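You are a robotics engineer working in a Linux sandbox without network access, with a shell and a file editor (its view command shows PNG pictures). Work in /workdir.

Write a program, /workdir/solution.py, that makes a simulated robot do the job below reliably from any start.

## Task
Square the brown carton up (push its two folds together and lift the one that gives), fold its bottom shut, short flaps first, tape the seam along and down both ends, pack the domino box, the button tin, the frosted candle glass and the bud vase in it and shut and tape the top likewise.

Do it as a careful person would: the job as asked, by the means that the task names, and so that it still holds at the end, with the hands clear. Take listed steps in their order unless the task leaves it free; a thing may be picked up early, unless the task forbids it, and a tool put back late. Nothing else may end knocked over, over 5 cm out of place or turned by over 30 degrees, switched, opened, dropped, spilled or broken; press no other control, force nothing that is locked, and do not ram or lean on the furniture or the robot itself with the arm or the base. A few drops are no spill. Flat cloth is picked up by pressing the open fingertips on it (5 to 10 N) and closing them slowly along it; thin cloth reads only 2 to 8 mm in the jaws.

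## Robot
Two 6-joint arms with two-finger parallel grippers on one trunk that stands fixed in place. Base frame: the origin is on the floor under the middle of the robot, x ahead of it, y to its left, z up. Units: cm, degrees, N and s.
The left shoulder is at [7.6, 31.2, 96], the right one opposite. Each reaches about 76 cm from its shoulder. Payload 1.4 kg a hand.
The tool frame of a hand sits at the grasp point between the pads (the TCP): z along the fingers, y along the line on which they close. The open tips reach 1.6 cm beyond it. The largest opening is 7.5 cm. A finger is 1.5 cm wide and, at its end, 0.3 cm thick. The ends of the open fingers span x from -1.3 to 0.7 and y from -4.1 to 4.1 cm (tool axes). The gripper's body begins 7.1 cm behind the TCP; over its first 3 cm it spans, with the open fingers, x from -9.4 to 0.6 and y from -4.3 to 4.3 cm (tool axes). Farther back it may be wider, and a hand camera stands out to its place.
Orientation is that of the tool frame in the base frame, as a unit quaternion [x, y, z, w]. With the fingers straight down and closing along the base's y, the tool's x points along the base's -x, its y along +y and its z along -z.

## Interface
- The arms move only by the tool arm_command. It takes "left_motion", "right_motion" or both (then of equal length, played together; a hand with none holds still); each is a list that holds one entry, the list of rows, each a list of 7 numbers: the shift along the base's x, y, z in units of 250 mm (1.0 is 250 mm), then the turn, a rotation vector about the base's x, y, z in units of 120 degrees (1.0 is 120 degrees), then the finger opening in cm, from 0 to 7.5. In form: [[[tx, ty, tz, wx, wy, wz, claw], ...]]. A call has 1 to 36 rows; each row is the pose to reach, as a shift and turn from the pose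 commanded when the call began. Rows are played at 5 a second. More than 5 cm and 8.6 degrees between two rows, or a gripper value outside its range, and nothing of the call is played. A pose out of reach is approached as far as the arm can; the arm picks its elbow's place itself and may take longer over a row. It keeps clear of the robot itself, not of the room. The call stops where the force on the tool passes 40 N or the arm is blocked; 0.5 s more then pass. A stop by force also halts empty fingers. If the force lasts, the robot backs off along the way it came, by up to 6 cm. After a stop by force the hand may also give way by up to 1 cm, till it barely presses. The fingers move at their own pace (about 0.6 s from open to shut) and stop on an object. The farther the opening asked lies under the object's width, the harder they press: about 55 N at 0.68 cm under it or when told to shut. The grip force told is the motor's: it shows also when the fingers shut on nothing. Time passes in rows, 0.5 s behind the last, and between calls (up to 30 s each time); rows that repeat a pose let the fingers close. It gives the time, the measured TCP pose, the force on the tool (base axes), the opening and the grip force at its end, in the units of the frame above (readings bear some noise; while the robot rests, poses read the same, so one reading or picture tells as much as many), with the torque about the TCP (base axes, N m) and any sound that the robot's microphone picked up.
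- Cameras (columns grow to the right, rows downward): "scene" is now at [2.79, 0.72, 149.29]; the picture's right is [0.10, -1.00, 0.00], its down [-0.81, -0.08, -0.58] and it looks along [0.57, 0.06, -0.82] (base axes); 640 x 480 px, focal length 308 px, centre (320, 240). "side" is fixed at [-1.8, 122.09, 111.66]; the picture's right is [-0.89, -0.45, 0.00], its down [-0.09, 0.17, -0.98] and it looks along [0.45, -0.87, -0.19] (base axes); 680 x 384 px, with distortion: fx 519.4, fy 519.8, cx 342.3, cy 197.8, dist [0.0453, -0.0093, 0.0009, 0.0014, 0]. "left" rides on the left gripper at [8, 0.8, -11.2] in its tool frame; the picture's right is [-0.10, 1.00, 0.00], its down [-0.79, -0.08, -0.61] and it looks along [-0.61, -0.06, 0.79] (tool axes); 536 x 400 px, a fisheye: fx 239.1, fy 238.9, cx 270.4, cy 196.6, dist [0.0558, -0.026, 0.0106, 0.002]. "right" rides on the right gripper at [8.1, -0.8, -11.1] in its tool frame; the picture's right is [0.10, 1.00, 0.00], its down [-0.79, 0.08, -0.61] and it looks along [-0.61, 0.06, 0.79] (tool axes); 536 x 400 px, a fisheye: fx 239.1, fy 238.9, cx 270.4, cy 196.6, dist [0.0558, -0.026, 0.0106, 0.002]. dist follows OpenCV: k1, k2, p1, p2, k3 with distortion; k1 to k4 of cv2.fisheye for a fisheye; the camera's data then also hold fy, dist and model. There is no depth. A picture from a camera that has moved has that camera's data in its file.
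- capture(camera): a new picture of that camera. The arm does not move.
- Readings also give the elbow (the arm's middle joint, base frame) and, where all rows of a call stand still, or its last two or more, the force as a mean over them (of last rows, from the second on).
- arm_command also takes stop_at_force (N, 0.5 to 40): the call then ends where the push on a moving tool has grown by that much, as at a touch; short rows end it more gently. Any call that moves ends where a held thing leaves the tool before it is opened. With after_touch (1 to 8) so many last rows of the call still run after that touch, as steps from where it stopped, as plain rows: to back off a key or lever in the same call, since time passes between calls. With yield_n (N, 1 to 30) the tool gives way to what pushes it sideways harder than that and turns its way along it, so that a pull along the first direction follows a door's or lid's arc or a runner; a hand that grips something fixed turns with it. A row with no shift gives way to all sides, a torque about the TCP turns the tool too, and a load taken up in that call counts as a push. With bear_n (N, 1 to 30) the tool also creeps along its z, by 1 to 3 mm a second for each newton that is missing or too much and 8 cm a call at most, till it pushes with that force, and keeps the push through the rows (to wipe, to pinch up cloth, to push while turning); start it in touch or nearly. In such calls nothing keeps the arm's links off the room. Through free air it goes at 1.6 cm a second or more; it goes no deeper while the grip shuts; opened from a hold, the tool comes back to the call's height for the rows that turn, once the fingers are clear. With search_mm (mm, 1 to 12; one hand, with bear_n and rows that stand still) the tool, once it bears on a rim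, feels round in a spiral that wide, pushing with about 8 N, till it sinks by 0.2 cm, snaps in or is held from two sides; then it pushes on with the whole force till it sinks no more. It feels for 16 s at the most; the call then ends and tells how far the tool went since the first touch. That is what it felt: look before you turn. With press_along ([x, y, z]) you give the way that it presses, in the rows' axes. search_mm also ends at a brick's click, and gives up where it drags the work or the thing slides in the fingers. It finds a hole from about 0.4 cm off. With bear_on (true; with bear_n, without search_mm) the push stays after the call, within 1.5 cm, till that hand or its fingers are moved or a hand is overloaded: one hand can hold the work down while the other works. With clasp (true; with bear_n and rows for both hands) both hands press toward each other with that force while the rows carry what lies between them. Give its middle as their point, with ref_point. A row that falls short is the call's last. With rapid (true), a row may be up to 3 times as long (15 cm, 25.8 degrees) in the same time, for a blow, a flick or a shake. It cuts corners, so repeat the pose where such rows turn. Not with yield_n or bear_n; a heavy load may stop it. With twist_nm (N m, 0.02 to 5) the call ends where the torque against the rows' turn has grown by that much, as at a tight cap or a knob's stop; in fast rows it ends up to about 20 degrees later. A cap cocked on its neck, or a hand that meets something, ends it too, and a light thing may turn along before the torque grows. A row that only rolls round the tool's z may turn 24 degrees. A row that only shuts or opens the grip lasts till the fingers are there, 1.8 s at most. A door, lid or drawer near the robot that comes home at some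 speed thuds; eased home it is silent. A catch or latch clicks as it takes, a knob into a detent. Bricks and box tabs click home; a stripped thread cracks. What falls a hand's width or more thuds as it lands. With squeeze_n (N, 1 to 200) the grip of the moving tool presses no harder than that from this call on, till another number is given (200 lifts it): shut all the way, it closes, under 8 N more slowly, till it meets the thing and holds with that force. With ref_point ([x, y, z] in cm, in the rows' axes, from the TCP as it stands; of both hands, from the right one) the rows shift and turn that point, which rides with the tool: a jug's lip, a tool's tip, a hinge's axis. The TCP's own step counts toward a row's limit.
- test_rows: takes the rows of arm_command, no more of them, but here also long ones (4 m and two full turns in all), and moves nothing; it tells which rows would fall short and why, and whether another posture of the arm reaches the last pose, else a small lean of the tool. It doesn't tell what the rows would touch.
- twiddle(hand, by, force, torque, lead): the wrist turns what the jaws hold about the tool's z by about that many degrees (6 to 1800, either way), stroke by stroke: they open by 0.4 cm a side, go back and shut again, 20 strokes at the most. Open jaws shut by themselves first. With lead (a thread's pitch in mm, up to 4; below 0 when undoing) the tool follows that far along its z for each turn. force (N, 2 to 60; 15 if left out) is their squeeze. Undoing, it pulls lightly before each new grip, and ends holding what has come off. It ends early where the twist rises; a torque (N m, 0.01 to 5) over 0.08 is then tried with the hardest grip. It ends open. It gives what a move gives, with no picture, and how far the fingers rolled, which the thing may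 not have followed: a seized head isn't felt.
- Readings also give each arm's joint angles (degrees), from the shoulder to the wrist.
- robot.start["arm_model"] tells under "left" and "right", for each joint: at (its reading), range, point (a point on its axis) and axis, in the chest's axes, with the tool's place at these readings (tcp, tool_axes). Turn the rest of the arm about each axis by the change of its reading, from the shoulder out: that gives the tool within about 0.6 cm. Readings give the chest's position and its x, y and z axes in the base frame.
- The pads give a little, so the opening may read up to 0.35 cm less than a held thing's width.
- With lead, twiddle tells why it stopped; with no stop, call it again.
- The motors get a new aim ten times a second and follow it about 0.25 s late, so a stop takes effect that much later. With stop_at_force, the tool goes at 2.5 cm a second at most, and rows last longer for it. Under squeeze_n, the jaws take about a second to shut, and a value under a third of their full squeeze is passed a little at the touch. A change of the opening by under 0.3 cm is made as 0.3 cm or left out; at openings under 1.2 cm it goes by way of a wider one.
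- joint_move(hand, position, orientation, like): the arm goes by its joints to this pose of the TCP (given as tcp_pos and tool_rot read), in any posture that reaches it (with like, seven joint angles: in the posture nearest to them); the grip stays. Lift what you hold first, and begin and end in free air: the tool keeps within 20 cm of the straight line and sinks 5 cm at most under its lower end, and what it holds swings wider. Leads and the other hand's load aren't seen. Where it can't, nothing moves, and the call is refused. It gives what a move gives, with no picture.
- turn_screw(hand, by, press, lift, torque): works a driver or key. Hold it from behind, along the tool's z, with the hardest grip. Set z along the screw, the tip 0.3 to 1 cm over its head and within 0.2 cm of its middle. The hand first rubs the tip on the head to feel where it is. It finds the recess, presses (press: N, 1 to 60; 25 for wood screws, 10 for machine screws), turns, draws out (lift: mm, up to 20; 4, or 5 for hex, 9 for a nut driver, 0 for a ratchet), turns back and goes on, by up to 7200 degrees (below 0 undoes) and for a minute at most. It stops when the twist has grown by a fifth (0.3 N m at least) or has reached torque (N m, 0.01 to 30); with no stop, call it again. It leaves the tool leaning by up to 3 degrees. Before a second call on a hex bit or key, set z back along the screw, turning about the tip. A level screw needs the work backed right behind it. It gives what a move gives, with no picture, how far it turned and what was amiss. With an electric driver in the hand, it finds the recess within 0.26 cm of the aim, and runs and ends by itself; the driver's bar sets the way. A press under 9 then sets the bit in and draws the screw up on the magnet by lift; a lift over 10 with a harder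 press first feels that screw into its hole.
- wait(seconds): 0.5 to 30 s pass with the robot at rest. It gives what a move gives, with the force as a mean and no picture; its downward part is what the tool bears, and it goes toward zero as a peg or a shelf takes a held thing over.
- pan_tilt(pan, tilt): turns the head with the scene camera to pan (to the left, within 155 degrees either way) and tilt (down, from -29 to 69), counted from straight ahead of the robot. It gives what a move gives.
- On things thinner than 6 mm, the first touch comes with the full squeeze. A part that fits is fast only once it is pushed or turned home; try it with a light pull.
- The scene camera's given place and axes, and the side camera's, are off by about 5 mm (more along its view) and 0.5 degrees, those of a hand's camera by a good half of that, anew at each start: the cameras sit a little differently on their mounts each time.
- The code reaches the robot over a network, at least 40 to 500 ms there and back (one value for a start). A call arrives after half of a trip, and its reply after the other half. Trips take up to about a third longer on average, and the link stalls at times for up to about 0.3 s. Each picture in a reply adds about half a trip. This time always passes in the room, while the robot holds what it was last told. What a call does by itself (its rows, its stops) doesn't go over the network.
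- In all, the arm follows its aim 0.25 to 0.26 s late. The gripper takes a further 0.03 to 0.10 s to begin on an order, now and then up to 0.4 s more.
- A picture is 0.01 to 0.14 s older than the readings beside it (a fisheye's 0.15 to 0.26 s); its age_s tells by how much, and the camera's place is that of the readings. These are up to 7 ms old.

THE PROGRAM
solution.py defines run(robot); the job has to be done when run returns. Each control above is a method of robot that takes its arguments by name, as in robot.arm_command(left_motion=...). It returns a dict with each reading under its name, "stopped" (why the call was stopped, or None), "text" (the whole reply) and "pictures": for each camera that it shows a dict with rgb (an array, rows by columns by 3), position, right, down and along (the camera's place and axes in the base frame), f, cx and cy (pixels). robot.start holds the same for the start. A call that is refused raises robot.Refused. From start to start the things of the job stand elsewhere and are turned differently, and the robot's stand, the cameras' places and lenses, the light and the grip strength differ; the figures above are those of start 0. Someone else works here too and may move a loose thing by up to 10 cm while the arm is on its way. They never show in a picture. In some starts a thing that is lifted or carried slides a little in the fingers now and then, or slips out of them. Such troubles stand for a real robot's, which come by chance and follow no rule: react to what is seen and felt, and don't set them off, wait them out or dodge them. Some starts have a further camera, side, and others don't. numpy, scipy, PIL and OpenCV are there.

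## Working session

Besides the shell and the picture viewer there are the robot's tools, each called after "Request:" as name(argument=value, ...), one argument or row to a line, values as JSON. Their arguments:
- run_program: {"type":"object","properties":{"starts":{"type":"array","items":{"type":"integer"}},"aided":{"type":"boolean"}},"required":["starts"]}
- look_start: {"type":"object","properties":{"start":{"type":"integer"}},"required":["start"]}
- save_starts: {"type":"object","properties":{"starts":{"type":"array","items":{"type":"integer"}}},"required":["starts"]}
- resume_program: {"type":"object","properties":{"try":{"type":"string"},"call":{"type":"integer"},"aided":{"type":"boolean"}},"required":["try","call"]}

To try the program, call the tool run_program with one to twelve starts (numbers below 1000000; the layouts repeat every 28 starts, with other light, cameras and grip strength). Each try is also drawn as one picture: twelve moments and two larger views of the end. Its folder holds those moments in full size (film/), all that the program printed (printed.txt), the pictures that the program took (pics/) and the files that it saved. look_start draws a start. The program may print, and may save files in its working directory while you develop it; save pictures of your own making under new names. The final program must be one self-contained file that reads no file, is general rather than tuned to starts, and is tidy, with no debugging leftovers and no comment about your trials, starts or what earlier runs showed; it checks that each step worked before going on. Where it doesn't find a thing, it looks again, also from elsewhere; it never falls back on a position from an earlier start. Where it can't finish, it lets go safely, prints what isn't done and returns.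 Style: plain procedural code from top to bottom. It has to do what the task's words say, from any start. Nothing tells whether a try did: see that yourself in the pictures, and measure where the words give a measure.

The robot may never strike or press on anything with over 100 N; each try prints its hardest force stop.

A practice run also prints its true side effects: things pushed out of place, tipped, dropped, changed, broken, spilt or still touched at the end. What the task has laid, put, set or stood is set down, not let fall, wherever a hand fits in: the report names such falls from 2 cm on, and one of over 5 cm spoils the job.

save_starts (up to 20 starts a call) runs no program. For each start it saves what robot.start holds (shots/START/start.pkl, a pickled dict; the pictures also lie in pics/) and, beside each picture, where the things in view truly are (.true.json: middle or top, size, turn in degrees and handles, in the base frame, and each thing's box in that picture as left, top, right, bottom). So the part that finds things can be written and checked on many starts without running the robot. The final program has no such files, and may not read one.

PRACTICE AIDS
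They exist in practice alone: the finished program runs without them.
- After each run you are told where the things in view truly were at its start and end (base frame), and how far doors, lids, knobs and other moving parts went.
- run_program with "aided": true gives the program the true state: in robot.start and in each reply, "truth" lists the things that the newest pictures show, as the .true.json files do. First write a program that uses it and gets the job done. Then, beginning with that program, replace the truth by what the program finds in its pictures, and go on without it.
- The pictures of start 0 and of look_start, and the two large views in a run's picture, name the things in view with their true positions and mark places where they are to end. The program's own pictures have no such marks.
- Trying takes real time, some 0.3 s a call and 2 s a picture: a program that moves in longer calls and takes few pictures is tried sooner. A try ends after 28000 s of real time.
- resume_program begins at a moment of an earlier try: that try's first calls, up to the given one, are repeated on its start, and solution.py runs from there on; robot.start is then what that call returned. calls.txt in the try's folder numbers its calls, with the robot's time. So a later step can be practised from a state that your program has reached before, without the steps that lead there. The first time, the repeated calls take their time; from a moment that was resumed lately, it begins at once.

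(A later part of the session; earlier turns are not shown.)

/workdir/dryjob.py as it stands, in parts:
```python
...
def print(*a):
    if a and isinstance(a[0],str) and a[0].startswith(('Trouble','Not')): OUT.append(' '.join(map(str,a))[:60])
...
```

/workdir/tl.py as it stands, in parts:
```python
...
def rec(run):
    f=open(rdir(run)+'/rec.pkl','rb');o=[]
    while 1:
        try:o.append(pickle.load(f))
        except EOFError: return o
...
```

```bash
cd /workdir && grep -v '^#' runs/102_start30/log.txt | sed -n '205,312p;555,612p' | cut -c1-140 | grep -v '^     wall'
```

```text
MARK 13 seal  216 t=370
    see 6594/0.93 (1) [46.3  0.5 86.6] turn 76.6 shear -2.0 flaps [48.0, 46.0, 86.0, 88.0] ERR [ 0.4  0.2 -0. ] -0.2 max 0.6
    look box [0.8, 0.1] 0; tin [0.2, 0.0] 8; vase [0.5, -0.3]; glass [0.5, -0.1]; tall [0.7, 0.2] -4; short [0.7, 0.2] 1; gun [0.2, 0.2] 0
hand sees tape gun 5.2 [ 0.  -1.2] 0.0
width tape gun 21.8
    red tape gun c=[47.7, -46.0, 76.9] y=37.0 t=0
ROLL [-10.5   8.5  80.    0.    0. ] -> [  0.4 -11.    8.9] trim [-0.2  0.   0. ] 
ROLL [-10.5   8.   80.    0.    0. ] -> [  0.5 -11.2   8.8] trim [-0.4  0.   0. ] 
roller [-0.7  0.2] 1.8
    gun {'name': 'red tape gun', 'centre': [59.5, -2.9, 109.9], 'size': [30.7, 12.5, 5.8], 'yaw': -11.0, 'tilt': 90, 'foot_top_z': [93.6, 12
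MARK aim 230 t=403
ROLL [-15.   7.  82.   0.   0.] -> [  1.5 -16.4   8.5] trim [-0.7  0.   0. ] 
ROLL [-14.5   0.   84.    0.    0. ] -> [  0.4 -15.3   0.9] trim [-0.6  0.   0. ] 
ROLL [-14.   -0.5  84.    0.    0. ] -> [  0.4 -14.6   0.1] trim [-0.5  0.  -0.3] 
ROLL [-12.6  -0.5  84.    7.    0. ] -> [  0.2 -10.9  -0.4] trim [-0.3  0.  -0.3] 
ROLL [-12.6   0.5  84.    7.    0. ] -> [  0.2 -10.8   0.6] trim [-0.1  0.  -0.3] ['rip']
ROLL [-12.6   1.5  84.    7.    0. ] -> [  0.3 -10.7   1.5] trim [ 0.   0.  -0.3] 
ROLL [-12.6   2.5  84.    7.    0. ] -> [  0.6 -10.8   2.3] trim [ 0.1  0.  -0.3] ['rip']
ROLL [-12.6   2.5  83.    1.5   0. ] -> [  0.8 -11.6   2.4] trim [ 0.1  0.  -0.3] 
ROLL [-12.6   3.3  83.    1.5   0. ] -> [  0.8 -11.7   3.2] trim [ 0.   0.  -0.3] 
ROLL [-12.6   4.1  83.    1.5   0. ] -> [  0.7 -11.6   3.8] trim [ 0.   0.  -0.3] 
ROLL [-12.6   4.9  83.    1.5   0. ] -> [  0.8 -11.8   5.6] trim [-0.   0.  -0.3] 
ROLL [-12.6   5.7  83.    1.5   0. ] -> [  0.5 -11.3   5.6] trim [ 0.1  0.  -0.3] 
ROLL [-12.6   6.5  83.    1.5   0. ] -> [  0.7 -11.6   6.9] trim [ 0.1  0.  -0.3] 
ROLL [-9.6  6.9 80.   0.   0.5] -> [ 1.4 -9.9  7.6] trim [-0.2  0.2 -0.3] 
ROLL [-9.6  6.9 80.   0.   0.5] -> [ 1.  -9.8  6.8] trim [-0.3  0.3 -0.3] 
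ROLL [-9.4  6.7 77.   0.   4. ] -> [ 0.7 -9.4  6.7] trim [-0.3  0.3 -0.3] ['rip']
ROLL [-9.2  6.7 75.   0.   8. ] -> [ 0.1 -8.6  6.4] trim [-0.1 -0.1 -0.3] 
ROLL [-6.   6.7 73.   0.   9. ] -> [ 0.4 -6.3  6.5] trim [ 0.   0.1 -0.3] ['rip']
ROLL [-3.   6.7 72.   0.   9. ] -> [ 0.6 -3.3  6.5] trim [ 0.1  0.3 -0.3] ['rip']
roller [-1.1  2.6] 8.8
    gun {'name': 'red tape gun', 'centre': [50.2, -0.5, 108.1], 'size': [30.7, 12.5, 5.8], 'yaw': -15.0, 'tilt': 89, 'foot_top_z': [91.5, 12
MARK half 250 t=427
ROLL [ 3.   6.7 55.   0.   9. ] -> [0.9 3.1 6.5] trim [ 0.1  0.3 -0.3] ['rip, rip']
ROLL [ 7.   6.7 46.   0.   9. ] -> [0.9 6.8 6.4] trim [ 0.2  0.4 -0.3] ['rip']
ROLL [10.4  6.7 41.   0.   9. ] -> [ 0.8 10.4  6.4] trim [ 0.3  0.4 -0.3] ['rip']
ROLL [12.8  6.7 40.   0.   2. ] -> [ 1.5 13.6  6.5] trim [ 0.2 -0.1 -0.3] ['rip']
ROLL [12.8  3.8 38.   0.   0. ] -> [ 2.9 12.7  6.2] trim [-0.6 -0.1 -1.5] 
ROLL [12.8  3.8 38.   0.   0. ] -> [ 3.  12.5  6.4] trim [-1.3 -0.1 -2.7] 
ROLL [12.8  3.8 38.   0.   0. ] -> [ 3.1 12.4  6.4] trim [-2.1 -0.1 -3.9] 
ROLL [12.8  3.8 38.   0.   0. ] -> [ 3.  12.5  6.3] trim [-2.9 -0.1 -5.1] 
ROLL [12.8  3.8 38.   0.   0. ] -> [ 2.9 12.6  6.3] trim [-3.6 -0.1 -6.3] 
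ROLL [12.6  3.6 38.  -7.   0. ] -> [-0.6  8.1  6.7] trim [-2.9 -0.1 -7.5] ['rip']
ROLL [12.6  1.5 41.  -7.   0. ] -> [-1.4  4.8  6.5] trim [-2.1 -0.1 -8.7] 
ROLL [12.6  0.2 41.  -7.   0. ] -> [-0.1  4.4  6.4] trim [-1.6 -0.1 -9.9] ['rip']
ROLL [12.6  0.2 41.  -7.   0. ] -> [0.8 4.1 6.2] trim [ -1.5  -0.1 -11.1] 
ROLL [12.6  0.2 41.  -7.   0. ] -> [1.2 3.8 4.8] trim [ -1.6  -0.1 -12.3] 
ROLL [12.6  0.3 46.  -6.   0. ] -> [1.8 2.7 5.1] trim [ -1.8  -0.1 -12.3] ['rip']
ROLL [12.6  0.3 51.  -6.   0. ] -> [2.6 2.4 5.5] trim [ -2.4  -0.1 -12.3] 
ROLL [16.  2. 50.  0.  0.] -> [ 2.  15.4  3.3] trim [-0.4  0.   0. ] ['snap']
MARK 13 seal  282 t=494
    see 7240/0.94 7135/0.93 (2) [46.2  0.6 86.6] turn 76.8 shear -2.0 flaps [91.0, 85.0, 91.0, 90.0] ERR [0.3 0.1 0. ] -0.8 max 0.7
tape 9999888988888899888898898899999999999999999555556
    look box [0.7, 0.1] 1; tin [0.2, 0.0] 8; vase [0.5, -0.3]; glass [0.5, -0.1]; tall [0.7, 0.2] -8; short [0.7, 0.2] -0; gun [0.2, 0.2] 0
hand sees tape gun 5.2 [ 0.1 -1.4] 0.0
width tape gun 21.8
    red tape gun c=[48.4, -46.6, 77.0] y=37.0 t=1
ROLL [-10.5   8.5  80.    0.    0. ] -> [  0.5 -11.1   8.7] trim [-0.2  0.   0. ] 
ROLL [-10.5   8.   80.    0.    0. ] -> [  0.4 -11.3   8.9] trim [-0.3  0.   0. ] 
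roller [-0.7  0.3] 1.7
    gun {'name': 'red tape gun', 'centre': [59.5, -2.8, 110.1], 'size': [30.7, 12.5, 5.8], 'yaw': -11.0, 'tilt': 90, 'foot_top_z': [93.8, 12
MARK aim 297 t=527
ROLL [-15.   7.  82.   0.   0.] -> [  1.3 -15.9   7.9] trim [-0.6  0.   0. ] 
ROLL [-14.5   0.   84.    0.    0. ] -> [  0.7 -15.4   0.8] trim [-0.6  0.   0. ] 
ROLL [-14.   -0.5  84.    0.    0. ] -> [  0.6 -15.    0.1] trim [-0.5  0.  -0.4] 
ROLL [-12.6  -0.5  84.    7.    0. ] -> [  0.3 -11.4  -0.8] trim [-0.4  0.  -0.4] 
ROLL [-12.6   0.5  84.    7.    0. ] -> [  0.3 -11.4   0.1] trim [-0.2  0.  -0.4] 
ROLL [-12.6   1.5  84.    7.    0. ] -> [  0.2 -11.3   1.5] trim [-0.   0.  -0.4] ['rip']
ROLL [-12.6   2.5  84.    7.    0. ] -> [  0.4 -11.3   2.3] trim [ 0.1  0.  -0.4] 
ROLL [-12.6   2.5  83.    1.5   0. ] -> [  0.9 -12.1   2.4] trim [ 0.   0.  -0.4] 
ROLL [-12.6   3.3  83.    1.5   0. ] -> [  0.8 -12.1   2.8] trim [ 0.   0.  -0.4] 
ROLL [-12.6   4.1  83.    1.5   0. ] -> [  0.8 -12.    3.8] trim [-0.   0.  -0.4] 
ROLL [-12.6   4.9  83.    1.5   0. ] -> [  0.7 -12.    5.3] trim [-0.   0.  -0.4] 
ROLL [-12.6   5.7  83.    1.5   0. ] -> [  0.6 -11.6   5.7] trim [-0.   0.  -0.4] 
ROLL [-12.6   6.5  83.    1.5   0. ] -> [  0.7 -11.6   6.7] trim [ 0.   0.  -0.4] 
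ROLL [-9.6  6.9 80.   0.   0.5] -> [ 1.3 -9.8  7.3] trim [-0.2  0.1 -0.4] ['rip']
ROLL [-9.4  6.7 77.   0.   4. ] -> [ 0.7 -9.6  6.6] trim [-0.2  0.2 -0.4] 
ROLL [-9.2  6.7 75.   0.   8. ] -> [ 0.2 -8.8  6.3] trim [-0.  -0.  -0.4] 
ROLL [-6.   6.7 73.   0.   9. ] -> [ 0.5 -6.5  6.4] trim [ 0.   0.3 -0.4] ['rip']
ROLL [-3.   6.7 72.   0.   9. ] -> [ 0.7 -3.2  6.4] trim [ 0.   0.4 -0.4] ['rip']
roller [-1.   1.2] 9.5
    gun {'name': 'red tape gun', 'centre': [50.0, -0.1, 108.1], 'size': [30.7, 12.5, 5.8], 'yaw': -15.0, 'tilt': 90, 'foot_top_z': [91.5, 12
MARK half 316 t=550
ROLL [ 3.   6.7 55.   0.   9. ] -> [0.9 3.1 6.4] trim [ 0.1  0.3 -0.4] ['rip, rip']
ROLL [ 7.   6.7 46.   0.   9. ] -> [0.7 6.8 6.4] trim [ 0.2  0.4 -0.4] ['rip']
ROLL [10.4  6.7 41.   0.   9. ] -> [ 0.7 10.3  6.4] trim [ 0.3  0.5 -0.4] ['rip']
ROLL [12.8  6.7 40.   0.   2. ] -> [ 1.3 13.7  6.4] trim [ 0.2 -0.  -0.4] 
ROLL [12.8  3.8 38.   0.   0. ] -> [ 1.6 12.9  3.8] trim [-0.  -0.  -0.4] 
ROLL [12.6  3.6 38.  -7.   0. ] -> [ 1.9 12.3  4.7] trim [-0.4 -0.  -1.1] 
ROLL [12.6  1.5 41.  -7.   0. ] -> [ 1.6 11.8  2.7] trim [-0.7 -0.  -1.8] 
ROLL [12.6  0.2 41.  -7.   0. ] -> [ 1.3 11.7  0.7] trim [-0.8 -0.  -2.1] 
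ROLL [12.6  0.3 46.  -6.   0. ] -> [ 1.3 11.7  0.3] trim [-0.9 -0.  -2.1] 
ROLL [12.6  0.3 51.  -6.   0. ] -> [ 1.4 11.6  0.3] trim [-1.1 -0.  -2.1] ['snap']
ROLL [16.  2. 50.  0.  0.] -> [ 2.  15.6  3.5] trim [-0.4  0.   0. ] 
MARK 13 seal  342 t=611
    see 7102/0.94 7105/0.94 (2) [47.   0.1 86.6] turn 78.4 shear -2.0 flaps [89.0, 85.0, 91.0, 90.0] ERR [0.3 0.2 0.1] -0.9 max 0.7
tape 9888898888888888888888988889998999999999999555555
MARK 21 seal  532 t=1021
    see 4861/0.85 (1) [47.1  2.6 79.1] turn 81.6 shear -2.0 flaps [41.0, 44.0, 83.0, 164.0]
    look tall [0.7, 0.2] -2; short [0.7, 0.1] -0; gun [0.3, 0.2] 0
hand sees tape gun 5.2 [ 0.1 -1.2] -1.5
width tape gun 21.8
    red tape gun c=[49.0, -47.1, 76.9] y=38.0 t=0
ROLL [-10.5   8.5  80.    0.    0. ] -> [  0.4 -10.9   8.6] trim [-0.2  0.   0. ] 
ROLL [-10.5   8.   80.    0.    0. ] -> [  0.4 -11.2   8.9] trim [-0.3  0.   0. ] 
roller [-0.9  0. ] 1.2
    gun {'name': 'red tape gun', 'centre': [60.4, 0.2, 102.3], 'size': [30.7, 12.5, 5.8], 'yaw': -4.0, 'tilt': 91, 'foot_top_z': [86.0, 118.
MARK aim 546 t=1057
ROLL [-15.   7.  82.   0.   0.] -> [  0.2 -16.2   8.2] trim [-0.4  0.   0. ] 
ROLL [-14.5   0.   84.    0.    0. ] -> [ -0.1 -15.2   0.8] trim [-0.3  0.   0. ] 
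ROLL [-14.   -0.5  84.    0.    0. ] -> [  0.  -14.6  -0.2] trim [-0.3  0.  -0.2] 
ROLL [-12.6  -0.5  84.    7.    0. ] -> [-0.3 -9.5 -0.8] trim [-0.2  0.  -0.2] 
ROLL [-12.6   0.5  84.    7.    0. ] -> [-0.3 -9.4 -0.4] trim [-0.1  0.  -0.2] 
ROLL [-12.6   1.5  84.    7.    0. ] -> [-0.3 -9.5  0.6] trim [ 0.   0.  -0.2] 
ROLL [-12.6   2.5  84.    7.    0. ] -> [-0.3 -9.5  1.3] trim [ 0.2  0.  -0.2] 
ROLL [-12.6   3.5  84.    7.    0. ] -> [-0.3 -9.4  2.8] trim [ 0.3  0.  -0.2] 
ROLL [-12.6   3.5  83.    1.5   0. ] -> [  0.4 -10.7   3.2] trim [ 0.1  0.  -0.2] 
ROLL [-12.6   4.3  83.    1.5   0. ] -> [  0.2 -10.5   3.4] trim [ 0.   0.  -0.2] 
ROLL [-12.6   5.1  83.    1.5   0. ] -> [  0.2 -10.5   4.6] trim [-0.   0.  -0.2] 
ROLL [-12.6   5.9  83.    1.5   0. ] -> [  0.2 -10.8   5.9] trim [-0.1  0.  -0.2] 
ROLL [-9.6  6.9 80.   0.   0.5] -> [  0.4 -10.    7.3] trim [-0.3  0.2 -0.2] 
ROLL [-9.6  6.9 80.   0.   0.5] -> [  0.2 -10.    7. ] trim [-0.3  0.4 -0.2] 
ROLL [-9.6  6.9 80.   0.   0.5] -> [ 0.2 -9.8  7. ] trim [-0.4  0.6 -0.2] 
ROLL [-9.4  6.7 77.   0.   4. ] -> [ -1.2 -10.    5.1] trim [ 0.1  0.9 -0.2] 
ROLL [-9.2  6.7 75.   0.   8. ] -> [-3.2 -9.4  2.2] trim [ 0.9  1.1 -0.2] 
ROLL [-6.   6.7 73.   0.   9. ] -> [-3.3 -9.2  2.8] trim [ 1.7  2.3 -0.2] 
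ROLL [-3.   6.7 72.   0.   9. ] -> [-3.1 -8.4  4.1] trim [ 2.5  3.5 -0.2] 
roller [-0.8  8.6] 4.7
    gun {'name': 'red tape gun', 'centre': [54.4, -1.3, 97.8], 'size': [30.7, 12.5, 5.8], 'yaw': -26.0, 'tilt': 86, 'foot_top_z': [81.2, 114
MARK half 566 t=1082
ROLL [ 3.   6.7 55.   0.   9. ] -> [-4.  13.3 -3.1] trim [ 3.3  2.3 -0.2] 
ROLL [ 7.   6.7 46.   0.   9. ] -> [-3.  14.4 -3.1] trim [ 4.1  1.1 -0.2] 
ROLL [10.4  6.7 41.   0.   9. ] -> [-2.6 16.1 -3.6] trim [ 4.9 -0.1 -0.2] 
ROLL [12.8  6.7 40.   0.   2. ] -> [ 4.9 13.1  5.1] trim [ 4.1 -0.3 -0.2] 
ROLL [12.8  3.8 38.   0.   0. ] -> [ 5.5 12.   4.8] trim [ 3.3 -0.3 -0.8] 
ROLL [12.8  3.8 38.   0.   0. ] -> [ 4.8 11.8  4.5] trim [ 2.5 -0.3 -1.2] 
ROLL [12.8  3.8 38.   0.   0. ] -> [ 4.1 12.1  3.8] trim [ 1.7 -0.3 -1.2] 
ROLL [12.6  3.6 38.  -7.   0. ] -> [0.3 6.7 7. ] trim [ 1.8 -0.3 -2.4] 
ROLL [12.6  1.5 41.  -7.   0. ] -> [0.6 6.2 4. ] trim [ 1.9 -0.3 -3.6] 
ROLL [12.6  0.2 41.  -7.   0. ] -> [0.3 6.3 0.7] trim [ 2.1 -0.3 -3.9] 
ROLL [12.6  0.2 41.  -7.   0. ] -> [ 0.1  6.4 -0.1] trim [ 2.4 -0.3 -3.7] 
ROLL [12.6  0.3 46.  -6.   0. ] -> [2.7 5.9 2.5] trim [ 1.6 -0.3 -3.7] 
ROLL [12.6  0.3 51.  -6.   0. ] -> [2.  5.4 2.2] trim [ 1.2 -0.3 -3.7] 
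ROLL [16.  2. 50.  0.  0.] -> [ 2.4 15.3  4. ] trim [-0.6  0.   0. ] 
MARK 21 seal  595 t=1146
    see 1696/0.89 1774/0.95 (2) [50.3 24.1 79.1] turn 128.5 shear -2.0 flaps [41.0, 45.0, 58.0, 164.0] ERR [ 2.2 -0.8 -0.5] 11.7 max 8.1
    look tall UNSEEN [-5.6, -5.3] -34; short [0.5, 0.2] -13; gun [0.2, 0.2] -0
hand sees tape gun 5.1 [ 0.1 -1.2] 0.8
IN seal:1545 take:749 grip:282
Trouble: stopped in row 1 (right hand): the force on the tool passed its limit at 40 N (the readings are from after the stop); the commanded
```

```bash
cd /workdir && cat roll.py; ./py roll.py 102_start30 297 342 | cut -c1-130; grep -v '^#' runs/102_start5/log.txt | grep -E 'MARK 1[0-9]|Trouble|ROLL|roller|hand sees tape|width tape' | cut -c1-130 | tail -50
```

```text
"""roll.py RUN n0 n1: read and true roller place in the box frame"""
import sys; from ev import *
def true_roller(T,Rread):
    t=T['red tape gun']; c=vec(*t['centre']); h=vec(*t['handles'][0])-c
    B=Rread@WORKING.T
    def res(v):
        Q=turned(v)@B
        return np.r_[(Q@vec(-9.43,-1.72,0)-h)/0.1,(Q[2,2]-cos(t['tilt']))*57.3/0.5,wrap(bearing(Q[:,2])-90-t['yaw'],90)/50,v/30]
    v=optimize.least_squares(res,np.zeros(3)).x; Q=turned(v)@B
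    return c+Q@ROLLER,Q,v
if __name__=='__main__':
  run,a,b=sys.argv[1],int(sys.argv[2]),int(sys.argv[3])
  L={}
  for l in open(rdir(run)+'/log.txt'):
    m=re.match(r'#(\d+) ',l)
    if m: n=int(m.group(1))
    if l.startswith('ROLL'): L[n]=l
  seen=set()
  for e in rec(run):
    n=e['n']
    if a<=n<=b and n in L and n not in seen:
        seen.add(n); T=e['truth']; restore(e)
        f,k=vec(*T['brown carton']['centre']),vec(*T['brown carton back wall']['centre']); m=(f+k)/2
        A=rot(Z,CARTON['turn']+wrap(bearing(k-f)-CARTON['turn'],180))
        r,Q,v=true_roller(T,rpose(e['r'],'right')[1])
        l=L[n]; print(n,re.sub(r'\s+',' ',l[5:l.index('trim')]),'TRUE',(A.T@(r-m)).round(1),'w',(A.T@Q[:,2]*57.3).round(0)[1:],'tilt %.0f'%np.degrees(np.arcsin(-Q[2,0])),l[l.rindex('] ')+2:].strip(),'' if 'red tape gun' in e['fresh'] else 'STALE')
298 [-15. 7. 82. 0. 0.] -> [ 1.3 -15.9 7.9]  TRUE [  1.7 -16.1   7.9] w [-2. -2.] tilt 80  
299 [-14.5 0. 84. 0. 0. ] -> [ 0.7 -15.4 0.8]  TRUE [  0.9 -15.6   0.5] w [-3. -0.] tilt 82  
300 [-14. -0.5 84. 0. 0. ] -> [ 0.6 -15. 0.1]  TRUE [  0.6 -15.3  -0.1] w [-4. -0.] tilt 82  
301 [-12.6 -0.5 84. 7. 0. ] -> [ 0.3 -11.4 -0.8]  TRUE [  0.1 -12.5  -0.9] w [-2.  0.] tilt 85  
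302 [-12.6 0.5 84. 7. 0. ] -> [ 0.3 -11.4 0.1]  TRUE [  0.1 -12.5   0. ] w [-2. -0.] tilt 85  
303 [-12.6 1.5 84. 7. 0. ] -> [ 0.2 -11.3 1.5]  TRUE [  0.1 -12.6   1.5] w [-2. -0.] tilt 85 ['rip'] 
304 [-12.6 2.5 84. 7. 0. ] -> [ 0.4 -11.3 2.3]  TRUE [  0.3 -12.6   2.3] w [0. 0.] tilt 85  
305 [-12.6 2.5 83. 1.5 0. ] -> [ 0.9 -12.1 2.4]  TRUE [  0.8 -12.7   2.2] w [-1.  0.] tilt 84  
306 [-12.6 3.3 83. 1.5 0. ] -> [ 0.8 -12.1 2.8]  TRUE [  0.8 -12.6   2.7] w [-1.  0.] tilt 84  
307 [-12.6 4.1 83. 1.5 0. ] -> [ 0.8 -12. 3.8]  TRUE [  0.7 -12.7   3.6] w [-3. -0.] tilt 84  
308 [-12.6 4.9 83. 1.5 0. ] -> [ 0.7 -12. 5.3]  TRUE [  0.7 -12.6   5.3] w [-1.  0.] tilt 83  
309 [-12.6 5.7 83. 1.5 0. ] -> [ 0.6 -11.6 5.7]  TRUE [  0.7 -12.2   5.8] w [-1.  0.] tilt 84  
310 [-12.6 6.5 83. 1.5 0. ] -> [ 0.7 -11.6 6.7]  TRUE [  0.7 -12.2   6.7] w [-1.  0.] tilt 84  
311 [-9.6 6.9 80. 0. 0.5] -> [ 1.3 -9.8 7.3]  TRUE [  1.1 -10.    7.1] w [-4. -0.] tilt 80 ['rip'] 
312 [-9.4 6.7 77. 0. 4. ] -> [ 0.7 -9.6 6.6]  TRUE [  0.7 -10.    6.5] w [-0.  0.] tilt 77  
313 [-9.2 6.7 75. 0. 8. ] -> [ 0.2 -8.8 6.3]  TRUE [ 0.2 -9.2  6.5] w [-2.  1.] tilt 75  
314 [-6. 6.7 73. 0. 9. ] -> [ 0.5 -6.5 6.4]  TRUE [ 0.4 -7.1  6.5] w [-2.  1.] tilt 72 ['rip'] 
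315 [-3. 6.7 72. 0. 9. ] -> [ 0.7 -3.2 6.4]  TRUE [ 0.8 -3.9  6.5] w [-0. -0.] tilt 70 ['rip'] 
320 [ 3. 6.7 55. 0. 9. ] -> [0.9 3.1 6.4]  TRUE [0.4 2.5 6.4] w [-1.  1.] tilt 54 ['rip, rip'] 
321 [ 7. 6.7 46. 0. 9. ] -> [0.7 6.8 6.4]  TRUE [0.1 6.1 6.4] w [-0.  1.] tilt 44 ['rip'] 
322 [10.4 6.7 41. 0. 9. ] -> [ 0.7 10.3 6.4]  TRUE [0.1 9.4 6.5] w [-1.  2.] tilt 39 ['rip'] 
324 [12.8 6.7 40. 0. 2. ] -> [ 1.3 13.7 6.4]  TRUE [ 0.6 13.2  6. ] w [-2.  2.] tilt 40  
325 [12.8 3.8 38. 0. 0. ] -> [ 1.6 12.9 3.8]  TRUE [ 1.1 12.6  3.5] w [-3.  1.] tilt 37  
326 [12.6 3.6 38. -7. 0. ] -> [ 1.9 12.3 4.7]  TRUE [ 1.7 12.7  4.1] w [-2. -1.] tilt 37  
327 [12.6 1.5 41. -7. 0. ] -> [ 1.6 11.8 2.7]  TRUE [ 1.8 12.5  2.2] w [ 0. -1.] tilt 38  
328 [12.6 0.2 41. -7. 0. ] -> [ 1.3 11.7 0.7]  TRUE [ 1.4 12.7  0. ] w [ 0. -1.] tilt 39  
329 [12.6 0.3 46. -6. 0. ] -> [ 1.3 11.7 0.3]  TRUE [ 1.3 12.5 -0.3] w [ 0. -1.] tilt 43  
330 [12.6 0.3 51. -6. 0. ] -> [ 1.4 11.6 0.3]  TRUE [ 1.2 12.4 -0.3] w [-1. -1.] tilt 48 ['snap'] 
331 [16. 2. 50. 0. 0.] -> [ 2. 15.6 3.5]  TRUE [ 1.9 15.7  2.8] w [ 1. -1.] tilt 48  
hand sees tape gun 6.2 [ 0.7 -0.5] -6.0
width tape gun 21.8
Trouble: stopped in row 18 (left hand): the held thing left the tool; the commanded pose is now the measured one
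MARK 10 open_carton  72 t=122
MARK 10 open_carton  83 t=151
MARK 10 open_carton  91 t=167
MARK 10 open_carton  102 t=192
MARK 10 open_carton  141 t=276
MARK 11 shut_short_flaps  142 t=276
MARK 11 shut_short_flaps  159 t=302
MARK 11 shut_short_flaps  164 t=320
MARK 12 shut_long_flaps  165 t=320
MARK 12 shut_long_flaps  173 t=341
MARK 12 shut_long_flaps  193 t=370
MARK 12 shut_long_flaps  212 t=398
MARK 13 seal  213 t=398
hand sees tape gun 5.1 [ 1.7 -0.1] -6.0
Trouble: stopped in row 3 (right hand): the arm was blocked; the commanded pose is now the measured one
Trouble: stopped in row 10 (right hand): the arm was blocked (forearm on something outside); the commanded pose is now the measure
Trouble: stopped in row 10 (right hand): the arm was blocked (forearm on something outside); the commanded pose is now the measure
Trouble: stopped in row 13 (right hand): the arm was blocked; the commanded pose is now the measured one
Trouble: stopped in row 8 (right hand): the arm was blocked; the commanded pose is now the measured one
Trouble: stopped in row 8 (right hand): the arm was blocked; the commanded pose is now the measured one
MARK 14 move_gun gun home 225 t=430
hand sees tape gun 6.3 [ 1.9 -0.1] -6.0
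width tape gun 21.8
Trouble: stopped in row 1 (right hand): the force on the tool passed its limit at 128 N (the readings are from after the stop); th
MARK 14 move_gun gun home 237 t=450
```

```bash
cd /workdir && cat > t.py <<'EOF'
from ev import *
for e in rec('102_start30'):
    if e['n'] in (303,320): print({k:v for k,v in e['r'].items() if k not in('truth',) and not k.startswith(('left','right','chest','head'))}['text'][-330:], list(e['r'])[-8:])
EOF
./py t.py; cat dry.py | head -70; cat ns.py
```

```text
_gripper_force: 51.1
right_joint angles: [14.9, 41.0, 0.0, 59.6, 9.5, 29.0, -21.7]
right_elbow: [24.69, -24.99, 115.88]
right joints allow a turn about the tool's z of: [130.0, -100.0]
chest position: [-0.02, 0.0, 96.02]
chest axes: [[1.0, 0.0, 0.0002], [0.0, 1.0, 0.0], [-0.0002, 0.0, 1.0]]
head pan, tilt: [0.0, 55.0]
heard: rip ['right_joint angles', 'right_elbow', "right joints allow a turn about the tool's z of", 'chest position', 'chest axes', 'head pan, tilt', 'heard', 'truth']
ce: 51.2
right_joint angles: [43.7, -9.1, 0.0, 122.2, -13.9, 63.7, -39.4]
right_elbow: [4.38, -31.51, 122.1]
right joints allow a turn about the tool's z of: [150.0, -80.0]
chest position: [-0.04, 0.0, 96.02]
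chest axes: [[1.0, 0.0, 0.0004], [0.0, 1.0, 0.0001], [-0.0004, -0.0001, 1.0]]
head pan, tilt: [0.0, 55.0]
heard: rip, rip ['right_joint angles', 'right_elbow', "right joints allow a turn about the tool's z of", 'chest position', 'chest axes', 'head pan, tilt', 'heard', 'truth']
"""kinematic dry run: perfect robot, records gaps"""
import glob,sys,inspect
from tl import truth,flat_of
exec(''.join(open(f).read() for f in sorted(glob.glob('/workdir/src/*.py'))))
np.set_printoptions(suppress=True,linewidth=200,precision=1)
_print=print
def nop(*a,**k): pass
angles=body=tell=mark=roll_log=snap=settle=print=nop
def true_aside(*a): return 0
TRACK=[]
def loaded(hand,p,R,push,at=None): return p,R
def pose(hand): return AIM[hand][:2]
def opening(hand): return max(AIM[hand][2],0.3)
def move(left=None,right=None,speed=20.,turn=38.,**how):
    tag=[f.function for f in inspect.stack(0)[1:5]]
    line=[f.lineno for f in inspect.stack(0)[1:3]]
    ways={h:w if isinstance(w,list) else [w] for h,w in (('left',left),('right',right)) if w}
    for k in range(max(map(len,ways.values()))):
        start=dict(AIM); goal={h:w[min(k,len(w)-1)] for h,w in ways.items()}
        n=int(max(rows_apart(start[h],goal[h],2.5,8) for h in ways)+.999) or 1
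        for f in np.arange(1,n+1)/n:
            dev=0
            for h in ways:
                p,R=between(start[h],goal[h],f); Q=reachable(h,p,R); AIM[h]=(p,Q,goal[h][2])
                dev=max(dev,np.linalg.norm(rotvec(Q@R.T)))
            TRACK.append((tag,dict(AIM),dev,dict(WORLD),LOAD['right'][0]>5,line))
    return ''
def gun_balls(p,R):
    pts=[(4.2+2.3*cos(a),0.9+2.3*sin(a),0,2.9) for a in range(0,360,45)]+[(u,-1.72,-0.7,1.8) for u in (-13.5,-11,-8,-5,-2)]
    pts+=[(14.1,-5.1,w,1.3) for w in (-1.7,0,1.7)]+[(12.9,-2.6,w,0.8) for w in (-1.7,1.7)]+[(10,-3,w,1.5) for w in (-1.7,1.5)]
    b=np.array(pts); b[:,:3]=p+(b[:,:3]-HANDLE)@(R@WORKING.T).T
    return b
def gun_lying(place):
    return gun_balls(*gun_grasp(place,HANDLE,WORKING))
def allballs(h,P): return np.vstack([hand_balls(h,*P[:2],P[2]),arm_balls(h,*P[:2])])
def bgap(a,b): return float((np.linalg.norm(a[:,None,:3]-b[None,:,:3],axis=2)-a[:,None,3]-b[None,:,3]).min())
def reset():
    TRACK.clear()
    for h in SIDE: AIM[h]=(vec(31,34*SIDE[h],105),leaning(X,20),7.5); LOAD[h]=EMPTY
def table(d,e):
    WORLD.clear()
    WORLD.update({'tall shaker':(vec(31.5+d,26+e),-81),'short shaker':(vec(27.5+d,40+e),-101),'tape gun':(vec(39.9+d,-40.8+e),6)})
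    EDGES.update(near=18+d,right=-62+e,left=58+e,foot=63+d)
def rate(gun=False,lim=5,where=False):
    o={}
    def put(k,v,line):
        if k not in o or v<o[k][0]: o[k]=(v,line)
    for tag,A,dev,W,held,line in TRACK:
        B={h:allballs(h,A[h]) for h in SIDE}
        if held and gun: B['right']=np.vstack([B['right'],gun_balls(*A['right'][:2])])
        b=np.vstack(list(B.values()))
        put('-dev',-dev,line); put('room',min(room(h,*A[h][:2]) for h in SIDE)+1.9,line)
        put('shaker',min(gap_to_block(b,*block_of(n)) for n in WORLD if 'shaker' in n),line)
        k=(b[:,2]<101)&(abs(b[:,1])<30)
        if k.any(): put('leaf',(((EDGES['foot']-b[k,0])*cos(30)+(b[k,2]-74)*sin(30))-b[k,3]).min(),line)
        if not gun: put('gun',bgap(b,gun_lying(W['tape gun'])),line)
        put('arms',bgap(B['left'],B['right']),line)
        put('trunk',min(gap_to_trunk(hand_balls(h,*A[h])) for h in SIDE),line)
    return ' '.join('%s %.1f%s'%(k,v,'@%d'%l[0] if where else '') for k,(v,l) in o.items() if v<(lim if k!='-dev' else -1))
"""offline namespace with the current src"""
import glob,json,pickle
exec(''.join(open(f).read() for f in sorted(glob.glob('/workdir/src/*.py'))))
from tl import rdir,load,pics,bgr,gam,pin,rec,truth,flat_of,mont
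np.set_printoptions(suppress=True,linewidth=200,precision=2)
def rpose(r,h): return vec(*r[h+'_tcp_pos']),Rotation.from_quat(r[h+'_tool_rot']).as_matrix()
def gun_balls(p,R):
    pts=[(4.2+2.3*cos(a),0.9+2.3*sin(a),0,2.9) for a in range(0,360,45)]+[(u,-1.72,-0.7,1.8) for u in (-13.5,-11,-8,-5,-2)]
    pts+=[(14.1,-5.1,w,1.3) for w in (-1.7,0,1.7)]+[(12.9,-2.6,w,0.8) for w in (-1.7,1.7)]+[(10,-3,w,1.5) for w in (-1.7,1.5)]
    b=np.array(pts); b[:,:3]=p+(b[:,:3]-HANDLE)@(R@WORKING.T).T
    return b
def balls(h,P): return np.vstack([hand_balls(h,*P[:2],P[2]),arm_balls(h,*P[:2])])
def bgap(a,b): return float((np.linalg.norm(a[:,None,:3]-b[None,:,:3],axis=2)-a[:,None,3]-b[None,:,3]).min())
```

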